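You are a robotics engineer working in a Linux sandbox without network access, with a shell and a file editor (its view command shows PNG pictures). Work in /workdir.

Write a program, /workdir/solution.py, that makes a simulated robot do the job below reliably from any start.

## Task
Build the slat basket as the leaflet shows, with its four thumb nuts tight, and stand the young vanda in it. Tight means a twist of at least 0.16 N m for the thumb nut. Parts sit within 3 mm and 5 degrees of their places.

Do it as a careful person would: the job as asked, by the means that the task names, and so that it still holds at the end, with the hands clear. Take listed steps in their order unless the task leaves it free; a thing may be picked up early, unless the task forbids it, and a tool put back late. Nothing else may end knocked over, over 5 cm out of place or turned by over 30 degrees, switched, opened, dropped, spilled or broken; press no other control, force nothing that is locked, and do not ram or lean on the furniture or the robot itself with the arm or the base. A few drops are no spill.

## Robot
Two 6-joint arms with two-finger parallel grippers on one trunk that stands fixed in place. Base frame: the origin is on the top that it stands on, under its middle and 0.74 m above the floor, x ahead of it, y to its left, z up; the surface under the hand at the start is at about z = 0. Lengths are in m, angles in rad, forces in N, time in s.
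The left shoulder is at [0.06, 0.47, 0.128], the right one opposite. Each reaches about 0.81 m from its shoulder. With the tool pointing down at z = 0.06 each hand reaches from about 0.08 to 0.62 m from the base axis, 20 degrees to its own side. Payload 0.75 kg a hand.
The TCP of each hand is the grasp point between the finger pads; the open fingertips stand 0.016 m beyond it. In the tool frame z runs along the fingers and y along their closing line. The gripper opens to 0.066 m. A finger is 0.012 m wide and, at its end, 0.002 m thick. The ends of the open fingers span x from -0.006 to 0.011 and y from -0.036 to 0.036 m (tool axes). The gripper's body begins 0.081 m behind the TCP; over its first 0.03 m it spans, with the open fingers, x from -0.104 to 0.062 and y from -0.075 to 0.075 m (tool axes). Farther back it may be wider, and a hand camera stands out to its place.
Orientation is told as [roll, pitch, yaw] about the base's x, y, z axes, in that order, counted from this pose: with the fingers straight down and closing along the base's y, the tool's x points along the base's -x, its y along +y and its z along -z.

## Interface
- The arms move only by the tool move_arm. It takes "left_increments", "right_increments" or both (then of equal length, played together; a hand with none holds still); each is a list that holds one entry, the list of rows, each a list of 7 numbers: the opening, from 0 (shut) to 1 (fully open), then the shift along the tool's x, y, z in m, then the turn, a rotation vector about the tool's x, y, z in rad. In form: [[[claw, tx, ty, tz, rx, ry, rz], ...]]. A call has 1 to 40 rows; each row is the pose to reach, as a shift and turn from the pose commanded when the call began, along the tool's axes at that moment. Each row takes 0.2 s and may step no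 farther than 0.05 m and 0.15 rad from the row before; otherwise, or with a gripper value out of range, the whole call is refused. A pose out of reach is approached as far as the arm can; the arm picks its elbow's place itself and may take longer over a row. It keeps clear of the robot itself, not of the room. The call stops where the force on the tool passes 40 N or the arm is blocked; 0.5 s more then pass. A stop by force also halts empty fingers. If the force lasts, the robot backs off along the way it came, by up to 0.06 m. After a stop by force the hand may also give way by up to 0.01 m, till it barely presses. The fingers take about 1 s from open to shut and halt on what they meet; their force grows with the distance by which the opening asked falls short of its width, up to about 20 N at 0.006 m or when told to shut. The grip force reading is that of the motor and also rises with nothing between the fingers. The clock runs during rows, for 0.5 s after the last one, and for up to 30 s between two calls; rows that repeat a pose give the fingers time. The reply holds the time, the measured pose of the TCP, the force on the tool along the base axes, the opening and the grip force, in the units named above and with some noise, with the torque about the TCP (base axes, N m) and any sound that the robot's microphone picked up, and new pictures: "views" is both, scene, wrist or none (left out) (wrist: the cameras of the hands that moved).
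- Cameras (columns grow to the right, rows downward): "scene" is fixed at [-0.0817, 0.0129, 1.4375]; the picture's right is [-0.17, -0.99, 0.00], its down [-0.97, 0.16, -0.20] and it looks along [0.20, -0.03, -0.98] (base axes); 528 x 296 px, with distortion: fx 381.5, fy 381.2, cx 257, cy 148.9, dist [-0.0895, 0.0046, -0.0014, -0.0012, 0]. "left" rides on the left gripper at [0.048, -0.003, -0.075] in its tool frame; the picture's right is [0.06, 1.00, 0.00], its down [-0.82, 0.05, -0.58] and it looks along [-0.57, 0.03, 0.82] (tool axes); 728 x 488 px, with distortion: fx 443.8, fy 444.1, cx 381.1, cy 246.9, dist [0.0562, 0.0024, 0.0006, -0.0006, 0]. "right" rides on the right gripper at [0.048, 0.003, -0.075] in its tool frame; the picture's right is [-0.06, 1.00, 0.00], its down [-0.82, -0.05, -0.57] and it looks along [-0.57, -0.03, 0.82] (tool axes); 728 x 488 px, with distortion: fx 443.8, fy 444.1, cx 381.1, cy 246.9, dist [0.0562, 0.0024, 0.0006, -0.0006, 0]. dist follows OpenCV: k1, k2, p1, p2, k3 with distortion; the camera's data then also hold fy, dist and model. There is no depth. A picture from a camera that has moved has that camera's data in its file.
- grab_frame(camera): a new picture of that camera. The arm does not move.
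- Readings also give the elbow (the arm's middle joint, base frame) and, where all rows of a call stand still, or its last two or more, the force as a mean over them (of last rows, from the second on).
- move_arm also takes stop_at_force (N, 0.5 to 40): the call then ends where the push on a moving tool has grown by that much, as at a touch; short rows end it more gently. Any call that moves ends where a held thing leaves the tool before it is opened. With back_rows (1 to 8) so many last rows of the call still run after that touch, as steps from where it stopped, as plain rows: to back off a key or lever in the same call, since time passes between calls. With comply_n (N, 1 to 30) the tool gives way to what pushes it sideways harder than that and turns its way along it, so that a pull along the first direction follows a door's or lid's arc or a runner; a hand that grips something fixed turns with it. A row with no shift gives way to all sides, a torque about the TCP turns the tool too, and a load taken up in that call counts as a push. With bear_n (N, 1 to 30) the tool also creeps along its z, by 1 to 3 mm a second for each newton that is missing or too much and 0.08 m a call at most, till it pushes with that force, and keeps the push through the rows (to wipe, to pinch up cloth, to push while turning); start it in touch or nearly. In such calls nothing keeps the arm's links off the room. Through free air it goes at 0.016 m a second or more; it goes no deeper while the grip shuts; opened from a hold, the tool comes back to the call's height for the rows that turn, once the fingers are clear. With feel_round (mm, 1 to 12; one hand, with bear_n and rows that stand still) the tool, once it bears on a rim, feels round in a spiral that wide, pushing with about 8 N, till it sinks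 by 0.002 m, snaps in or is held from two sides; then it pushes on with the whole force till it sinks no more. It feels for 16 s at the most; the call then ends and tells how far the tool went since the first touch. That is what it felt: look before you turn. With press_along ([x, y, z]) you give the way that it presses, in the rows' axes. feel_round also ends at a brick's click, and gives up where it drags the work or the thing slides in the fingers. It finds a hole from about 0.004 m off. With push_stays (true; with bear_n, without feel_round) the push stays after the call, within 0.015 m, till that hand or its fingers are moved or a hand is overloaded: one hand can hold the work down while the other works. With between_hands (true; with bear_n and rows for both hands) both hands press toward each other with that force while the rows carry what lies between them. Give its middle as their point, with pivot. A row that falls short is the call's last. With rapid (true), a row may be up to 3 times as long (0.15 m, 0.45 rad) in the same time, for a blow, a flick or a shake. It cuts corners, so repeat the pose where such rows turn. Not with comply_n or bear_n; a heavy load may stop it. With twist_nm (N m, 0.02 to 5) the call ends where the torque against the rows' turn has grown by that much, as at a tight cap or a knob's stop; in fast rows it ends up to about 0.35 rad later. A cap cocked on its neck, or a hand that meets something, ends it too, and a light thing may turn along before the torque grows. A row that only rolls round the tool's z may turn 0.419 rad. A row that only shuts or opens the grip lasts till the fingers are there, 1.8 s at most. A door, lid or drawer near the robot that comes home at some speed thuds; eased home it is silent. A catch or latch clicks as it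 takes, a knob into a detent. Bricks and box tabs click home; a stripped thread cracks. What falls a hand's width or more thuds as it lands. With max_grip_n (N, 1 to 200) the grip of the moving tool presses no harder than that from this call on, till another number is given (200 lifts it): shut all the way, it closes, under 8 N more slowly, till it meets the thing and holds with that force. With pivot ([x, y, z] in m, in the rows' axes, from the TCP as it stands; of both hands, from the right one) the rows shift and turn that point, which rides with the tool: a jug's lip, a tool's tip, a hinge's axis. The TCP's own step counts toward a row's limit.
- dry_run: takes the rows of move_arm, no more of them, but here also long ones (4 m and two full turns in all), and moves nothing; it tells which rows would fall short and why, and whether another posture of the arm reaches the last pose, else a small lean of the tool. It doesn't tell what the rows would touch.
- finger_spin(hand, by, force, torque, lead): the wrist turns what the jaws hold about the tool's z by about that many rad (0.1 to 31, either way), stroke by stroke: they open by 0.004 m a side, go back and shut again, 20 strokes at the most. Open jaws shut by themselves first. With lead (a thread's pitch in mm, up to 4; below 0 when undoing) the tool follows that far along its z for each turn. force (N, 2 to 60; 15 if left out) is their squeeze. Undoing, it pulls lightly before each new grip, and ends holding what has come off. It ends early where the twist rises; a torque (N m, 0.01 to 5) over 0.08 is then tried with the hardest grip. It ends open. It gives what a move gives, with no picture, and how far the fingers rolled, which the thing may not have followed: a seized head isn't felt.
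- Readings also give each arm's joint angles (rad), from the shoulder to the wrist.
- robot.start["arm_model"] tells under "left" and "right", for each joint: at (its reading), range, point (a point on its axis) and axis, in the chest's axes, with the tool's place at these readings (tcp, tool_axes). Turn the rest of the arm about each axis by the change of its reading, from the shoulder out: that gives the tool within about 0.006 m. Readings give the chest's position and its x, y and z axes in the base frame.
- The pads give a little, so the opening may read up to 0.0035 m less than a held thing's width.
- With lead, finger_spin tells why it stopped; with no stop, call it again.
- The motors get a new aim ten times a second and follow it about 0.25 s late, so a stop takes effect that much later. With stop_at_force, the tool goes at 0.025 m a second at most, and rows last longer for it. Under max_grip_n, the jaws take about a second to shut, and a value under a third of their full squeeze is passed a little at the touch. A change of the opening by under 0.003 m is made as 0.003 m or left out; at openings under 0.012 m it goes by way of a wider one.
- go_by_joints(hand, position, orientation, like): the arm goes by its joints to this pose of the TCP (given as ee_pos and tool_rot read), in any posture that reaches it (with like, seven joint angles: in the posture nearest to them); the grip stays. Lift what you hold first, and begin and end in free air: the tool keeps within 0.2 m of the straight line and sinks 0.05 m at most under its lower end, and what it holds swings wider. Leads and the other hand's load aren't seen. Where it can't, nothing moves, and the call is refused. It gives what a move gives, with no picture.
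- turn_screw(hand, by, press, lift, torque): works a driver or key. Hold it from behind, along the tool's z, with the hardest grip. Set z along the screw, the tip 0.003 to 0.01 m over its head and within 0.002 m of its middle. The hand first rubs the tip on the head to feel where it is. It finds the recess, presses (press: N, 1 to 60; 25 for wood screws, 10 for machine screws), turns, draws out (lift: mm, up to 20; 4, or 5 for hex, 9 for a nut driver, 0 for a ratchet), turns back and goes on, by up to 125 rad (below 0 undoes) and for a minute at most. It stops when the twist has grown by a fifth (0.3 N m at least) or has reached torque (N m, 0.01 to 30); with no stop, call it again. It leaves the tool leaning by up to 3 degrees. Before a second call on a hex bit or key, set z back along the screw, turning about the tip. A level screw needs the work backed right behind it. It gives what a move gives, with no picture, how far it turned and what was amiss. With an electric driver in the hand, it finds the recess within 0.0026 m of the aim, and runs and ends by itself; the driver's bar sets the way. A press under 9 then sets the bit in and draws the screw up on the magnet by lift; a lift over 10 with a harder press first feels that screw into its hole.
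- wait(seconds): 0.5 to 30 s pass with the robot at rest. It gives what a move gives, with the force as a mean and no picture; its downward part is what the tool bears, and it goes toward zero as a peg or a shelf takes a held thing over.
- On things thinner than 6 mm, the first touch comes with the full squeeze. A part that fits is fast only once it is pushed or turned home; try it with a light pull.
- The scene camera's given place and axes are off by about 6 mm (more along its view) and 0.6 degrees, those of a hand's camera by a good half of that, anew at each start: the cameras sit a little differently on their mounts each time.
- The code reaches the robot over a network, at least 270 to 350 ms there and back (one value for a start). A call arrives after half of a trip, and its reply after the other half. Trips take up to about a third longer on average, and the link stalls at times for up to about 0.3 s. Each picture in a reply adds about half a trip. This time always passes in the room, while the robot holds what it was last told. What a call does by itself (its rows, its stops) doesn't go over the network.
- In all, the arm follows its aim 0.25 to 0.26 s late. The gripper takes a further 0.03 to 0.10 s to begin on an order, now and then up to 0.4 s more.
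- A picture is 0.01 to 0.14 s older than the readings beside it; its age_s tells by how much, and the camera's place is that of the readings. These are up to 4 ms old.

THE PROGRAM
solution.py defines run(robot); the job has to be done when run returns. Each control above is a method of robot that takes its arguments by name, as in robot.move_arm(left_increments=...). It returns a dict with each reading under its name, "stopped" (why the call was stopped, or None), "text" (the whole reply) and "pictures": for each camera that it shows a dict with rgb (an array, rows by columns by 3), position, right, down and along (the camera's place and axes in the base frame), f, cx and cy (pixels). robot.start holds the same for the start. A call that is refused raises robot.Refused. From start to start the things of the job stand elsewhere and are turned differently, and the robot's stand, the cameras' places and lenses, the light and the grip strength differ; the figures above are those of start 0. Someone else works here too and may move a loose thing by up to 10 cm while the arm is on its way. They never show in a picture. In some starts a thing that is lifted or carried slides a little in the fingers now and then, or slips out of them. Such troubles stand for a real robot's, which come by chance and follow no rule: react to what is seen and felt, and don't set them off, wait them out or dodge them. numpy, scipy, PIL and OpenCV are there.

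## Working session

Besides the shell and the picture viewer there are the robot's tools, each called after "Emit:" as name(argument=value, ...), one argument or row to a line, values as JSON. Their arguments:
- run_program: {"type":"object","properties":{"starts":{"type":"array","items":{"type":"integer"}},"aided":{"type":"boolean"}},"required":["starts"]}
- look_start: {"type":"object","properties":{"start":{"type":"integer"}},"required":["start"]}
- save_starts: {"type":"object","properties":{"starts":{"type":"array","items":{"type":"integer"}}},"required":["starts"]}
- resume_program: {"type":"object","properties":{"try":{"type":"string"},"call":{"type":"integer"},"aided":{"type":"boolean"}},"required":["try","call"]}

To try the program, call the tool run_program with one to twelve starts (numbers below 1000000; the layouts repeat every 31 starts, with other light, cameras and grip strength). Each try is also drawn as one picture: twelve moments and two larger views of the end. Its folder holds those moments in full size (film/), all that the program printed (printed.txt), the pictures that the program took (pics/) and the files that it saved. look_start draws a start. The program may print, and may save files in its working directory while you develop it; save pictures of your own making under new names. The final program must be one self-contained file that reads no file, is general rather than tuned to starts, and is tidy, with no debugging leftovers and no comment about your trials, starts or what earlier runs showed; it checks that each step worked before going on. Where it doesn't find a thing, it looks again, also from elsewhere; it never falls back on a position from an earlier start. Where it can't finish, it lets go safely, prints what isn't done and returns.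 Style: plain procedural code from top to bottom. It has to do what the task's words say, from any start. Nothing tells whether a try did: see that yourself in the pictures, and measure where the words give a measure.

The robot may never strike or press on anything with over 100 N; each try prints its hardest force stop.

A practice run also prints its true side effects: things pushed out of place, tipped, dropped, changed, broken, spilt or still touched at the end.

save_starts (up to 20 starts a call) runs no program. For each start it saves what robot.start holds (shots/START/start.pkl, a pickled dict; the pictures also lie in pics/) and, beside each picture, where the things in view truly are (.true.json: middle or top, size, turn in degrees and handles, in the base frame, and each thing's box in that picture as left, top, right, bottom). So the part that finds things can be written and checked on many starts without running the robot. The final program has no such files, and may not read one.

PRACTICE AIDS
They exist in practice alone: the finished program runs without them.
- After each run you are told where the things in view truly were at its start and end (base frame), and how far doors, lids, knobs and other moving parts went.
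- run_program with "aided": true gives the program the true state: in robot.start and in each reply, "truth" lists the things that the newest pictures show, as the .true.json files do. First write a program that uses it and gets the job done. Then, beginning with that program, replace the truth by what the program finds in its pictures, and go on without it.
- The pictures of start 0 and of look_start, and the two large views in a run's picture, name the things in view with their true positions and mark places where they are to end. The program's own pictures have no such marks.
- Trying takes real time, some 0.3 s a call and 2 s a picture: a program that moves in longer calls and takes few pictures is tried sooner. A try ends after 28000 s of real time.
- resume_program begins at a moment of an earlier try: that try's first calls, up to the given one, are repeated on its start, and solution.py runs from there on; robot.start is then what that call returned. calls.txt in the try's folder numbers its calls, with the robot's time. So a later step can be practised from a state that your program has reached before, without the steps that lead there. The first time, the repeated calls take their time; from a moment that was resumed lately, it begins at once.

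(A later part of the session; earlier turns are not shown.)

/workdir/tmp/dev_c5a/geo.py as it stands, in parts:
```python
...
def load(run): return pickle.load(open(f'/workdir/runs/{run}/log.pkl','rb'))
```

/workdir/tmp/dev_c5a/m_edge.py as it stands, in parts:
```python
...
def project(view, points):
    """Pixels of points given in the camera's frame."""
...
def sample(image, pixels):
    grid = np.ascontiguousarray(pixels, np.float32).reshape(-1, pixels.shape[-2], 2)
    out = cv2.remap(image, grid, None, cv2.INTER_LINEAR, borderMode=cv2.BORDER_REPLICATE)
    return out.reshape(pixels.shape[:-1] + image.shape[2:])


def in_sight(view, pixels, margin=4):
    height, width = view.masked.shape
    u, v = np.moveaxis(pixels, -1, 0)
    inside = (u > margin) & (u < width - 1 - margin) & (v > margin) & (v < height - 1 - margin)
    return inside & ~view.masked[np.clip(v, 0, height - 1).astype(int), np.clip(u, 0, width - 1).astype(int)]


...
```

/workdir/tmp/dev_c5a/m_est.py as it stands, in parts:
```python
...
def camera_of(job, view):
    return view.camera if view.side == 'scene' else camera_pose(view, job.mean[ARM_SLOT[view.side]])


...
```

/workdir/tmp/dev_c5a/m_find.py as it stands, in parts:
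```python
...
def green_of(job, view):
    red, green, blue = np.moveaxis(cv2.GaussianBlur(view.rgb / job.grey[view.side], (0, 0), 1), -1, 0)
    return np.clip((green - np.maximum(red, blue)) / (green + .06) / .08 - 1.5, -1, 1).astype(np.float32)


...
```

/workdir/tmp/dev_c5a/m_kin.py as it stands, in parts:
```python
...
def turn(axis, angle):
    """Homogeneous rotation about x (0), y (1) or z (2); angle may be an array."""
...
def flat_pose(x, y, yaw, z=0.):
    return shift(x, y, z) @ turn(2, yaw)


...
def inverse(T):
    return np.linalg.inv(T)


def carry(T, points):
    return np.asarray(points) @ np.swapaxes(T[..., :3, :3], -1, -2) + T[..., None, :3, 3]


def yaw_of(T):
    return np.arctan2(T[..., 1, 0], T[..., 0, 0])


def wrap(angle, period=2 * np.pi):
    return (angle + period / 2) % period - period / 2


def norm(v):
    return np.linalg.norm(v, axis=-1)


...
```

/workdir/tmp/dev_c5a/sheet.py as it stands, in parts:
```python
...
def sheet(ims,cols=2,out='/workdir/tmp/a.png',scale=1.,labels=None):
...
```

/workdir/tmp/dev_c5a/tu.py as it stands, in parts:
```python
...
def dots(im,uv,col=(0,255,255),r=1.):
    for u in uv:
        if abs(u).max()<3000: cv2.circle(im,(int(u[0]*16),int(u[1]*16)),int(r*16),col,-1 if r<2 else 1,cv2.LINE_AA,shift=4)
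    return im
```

View /workdir/tmp/a.png

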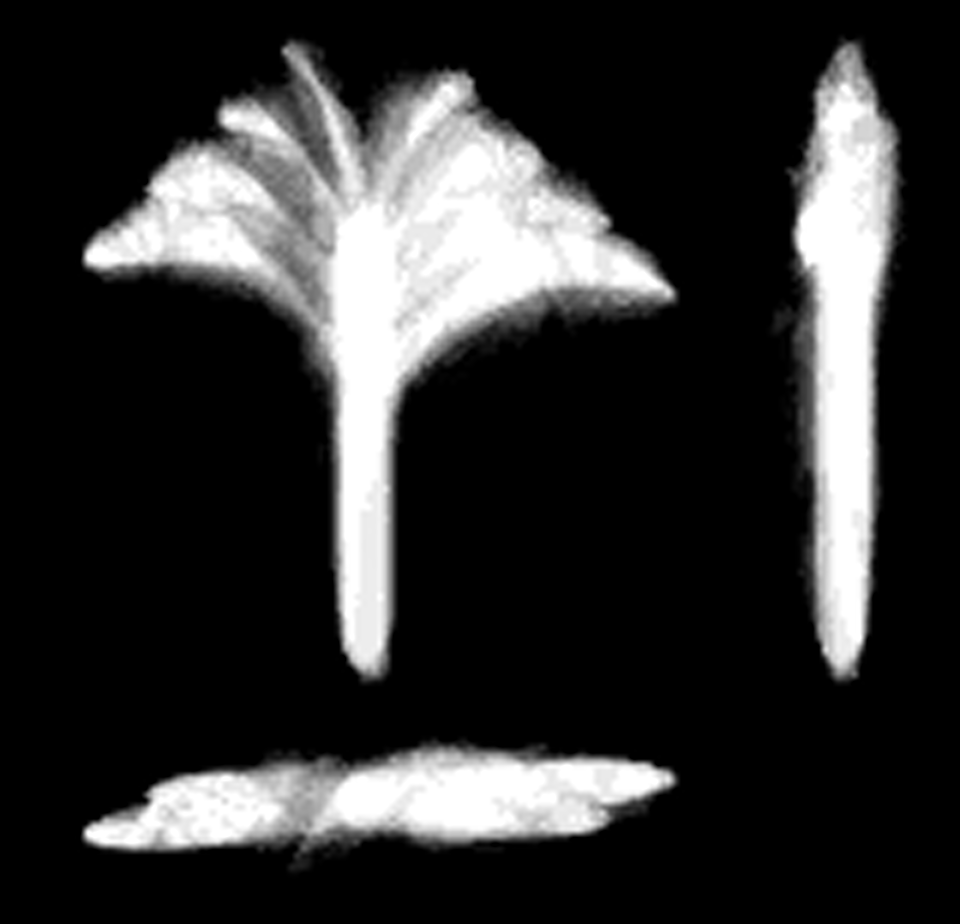

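```bash
cd /workdir; cat > tmp/t24.py <<'E'
import sys; sys.path.insert(0,'/workdir/dev')
from m_job import *; from tu import *
from scipy.optimize import minimize
keep=pickle.load(open('/workdir/tmp/vanda.pkl','rb')); VT=pickle.load(open('/workdir/tmp/vtruth.pkl','rb'))
LV=np.array([[78,5.7,136.5,108,140],[-69.5,-8.5,145,115,148],[62,-4.7,154.5,122,155],[-53.7,1,162.7,128,163],[45,0,169,135,167],[-35.7,0,180.7,142,178],[26.8,0,190,148,184],[-18.7,0,199,152,188.]])
t=np.linspace(.35,.95,7)[:,None]
def leaf(l): return ((1-t)**2*[0,0,l[3]]+2*t*(1-t)*[.4*l[0],.4*l[1],l[4]]+t**2*l[:3])/1000
def model(LV): return np.vstack([leaf(l) for l in LV]+[np.c_[np.zeros((20,2)),np.linspace(.06,.11,20)]])
D={}
for s,(job,views,tv) in keep.items():
    D[s]=[]
    for view in views:
        C=inverse(camera_of(job,view)); seen=carry(C@VT[s],model(LV))
        if (in_sight(view,project(view,seen))&(seen[:,2]>.05)&(norm(seen)<.5)).mean()>.7: D[s].append((view,C,cv2.GaussianBlur(green_of(job,view),(0,0),3)))
    print(s,len(D[s]))
def score(d,T,P):
    out=0
    for view,C,g in d:
        px=project(view,carry(C@T,P)); out=out+(sample(g,px)*in_sight(view,px)).mean(-1)
    return out/len(d)
dice=np.random.default_rng(0)
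def fit(d,T,P):
    for sp in np.geomspace(.004,.0003,6):
        x,y,a=(dice.normal(0,sp,(3,150))*(np.arange(150)>0)); Ts=T@flat_pose(x,y,a*15); sc=score(d,Ts,P); T=Ts[np.argmax(sc)]
    return T,sc.max()
for it in range(2):
    for s in D:
        T,_=fit(D[s],VT[s],model(LV)); VT[s][:2,3]=T[:2,3]
    for k in range(8):
        f=lambda v:-sum(score(D[s],VT[s],leaf([LV[k,0],v[0],v[1],LV[k,3],v[2]])) for s in D)+.004*((v-LV0[k,[1,2,4]])**2).sum()
        if it==0 and k==0: LV0=LV.copy()
        r=minimize(f,LV[k,[1,2,4]],method='Nelder-Mead',options=dict(initial_simplex=LV[k,[1,2,4]]+np.vstack([np.zeros(3),2*np.eye(3)]))); LV[k,[1,2,4]]=r.x
print(LV.round(0).tolist())
for s in D:
    o=[]
    for d in (D[s],D[s][-3:],D[s][-2:]):
        T,sc=fit(d,VT[s],model(LV)); o.append(np.r_[(T-VT[s])[:2,3]*1000,np.degrees(wrap(yaw_of(T)-yaw_of(VT[s]))),sc,fit(d,VT[s]@turn(2,np.pi),model(LV))[1]])
    print(s,*o)
ims=[dots(v.rgb.copy(),project(v,carry(C@VT[s],model(LV))),r=1.5) for s in (2,3) for v,C,g in D[s][-3:]]
sheet(ims,3,'/workdir/tmp/a.png',scale=.7)
E
python3 tmp/t24.py
```

```text
0 6
2 5
3 4
5 5
7 4
13 5
[[78.0, 5.0, 139.0, 108.0, 149.0], [-70.0, -9.0, 147.0, 115.0, 156.0], [62.0, -5.0, 154.0, 122.0, 159.0], [-54.0, 1.0, 163.0, 128.0, 168.0], [45.0, 4.0, 168.0, 135.0, 170.0], [-36.0, -0.0, 181.0, 142.0, 180.0], [27.0, 2.0, 187.0, 148.0, 184.0], [-19.0, 1.0, 196.0, 152.0, 189.0]]
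0 [-0.24  0.13  0.36  0.8   0.68] [0.03 0.15 0.88 0.75 0.59] [ 0.29 -0.18  0.65  0.78  0.58]
2 [-0.18 -0.03 -1.05  0.72  0.48] [-0.34  0.04 -1.01  0.75  0.5 ] [-1.12  0.19 -0.52  0.74  0.57]
3 [-0.01 -0.02  1.21  0.83  0.66] [ 0.32 -0.13  1.3   0.81  0.64] [ 0.2  -1.39  2.11  0.86  0.79]
5 [-0.15  0.05  0.19  0.76  0.64] [-0.99  0.94  0.37  0.83  0.77] [-1.19  2.13  0.31  0.84  0.8 ]
7 [-0.05 -0.1  -0.5   0.85  0.6 ] [-0.51  0.52 -0.63  0.87  0.62] [-1.66  0.85 -1.05  0.9   0.75]
13 [-0.07 -0.19  0.79  0.62  0.37] [-0.05 -0.46  0.9   0.6   0.35] [-0.12 -1.52  0.26  0.7   0.44]
```

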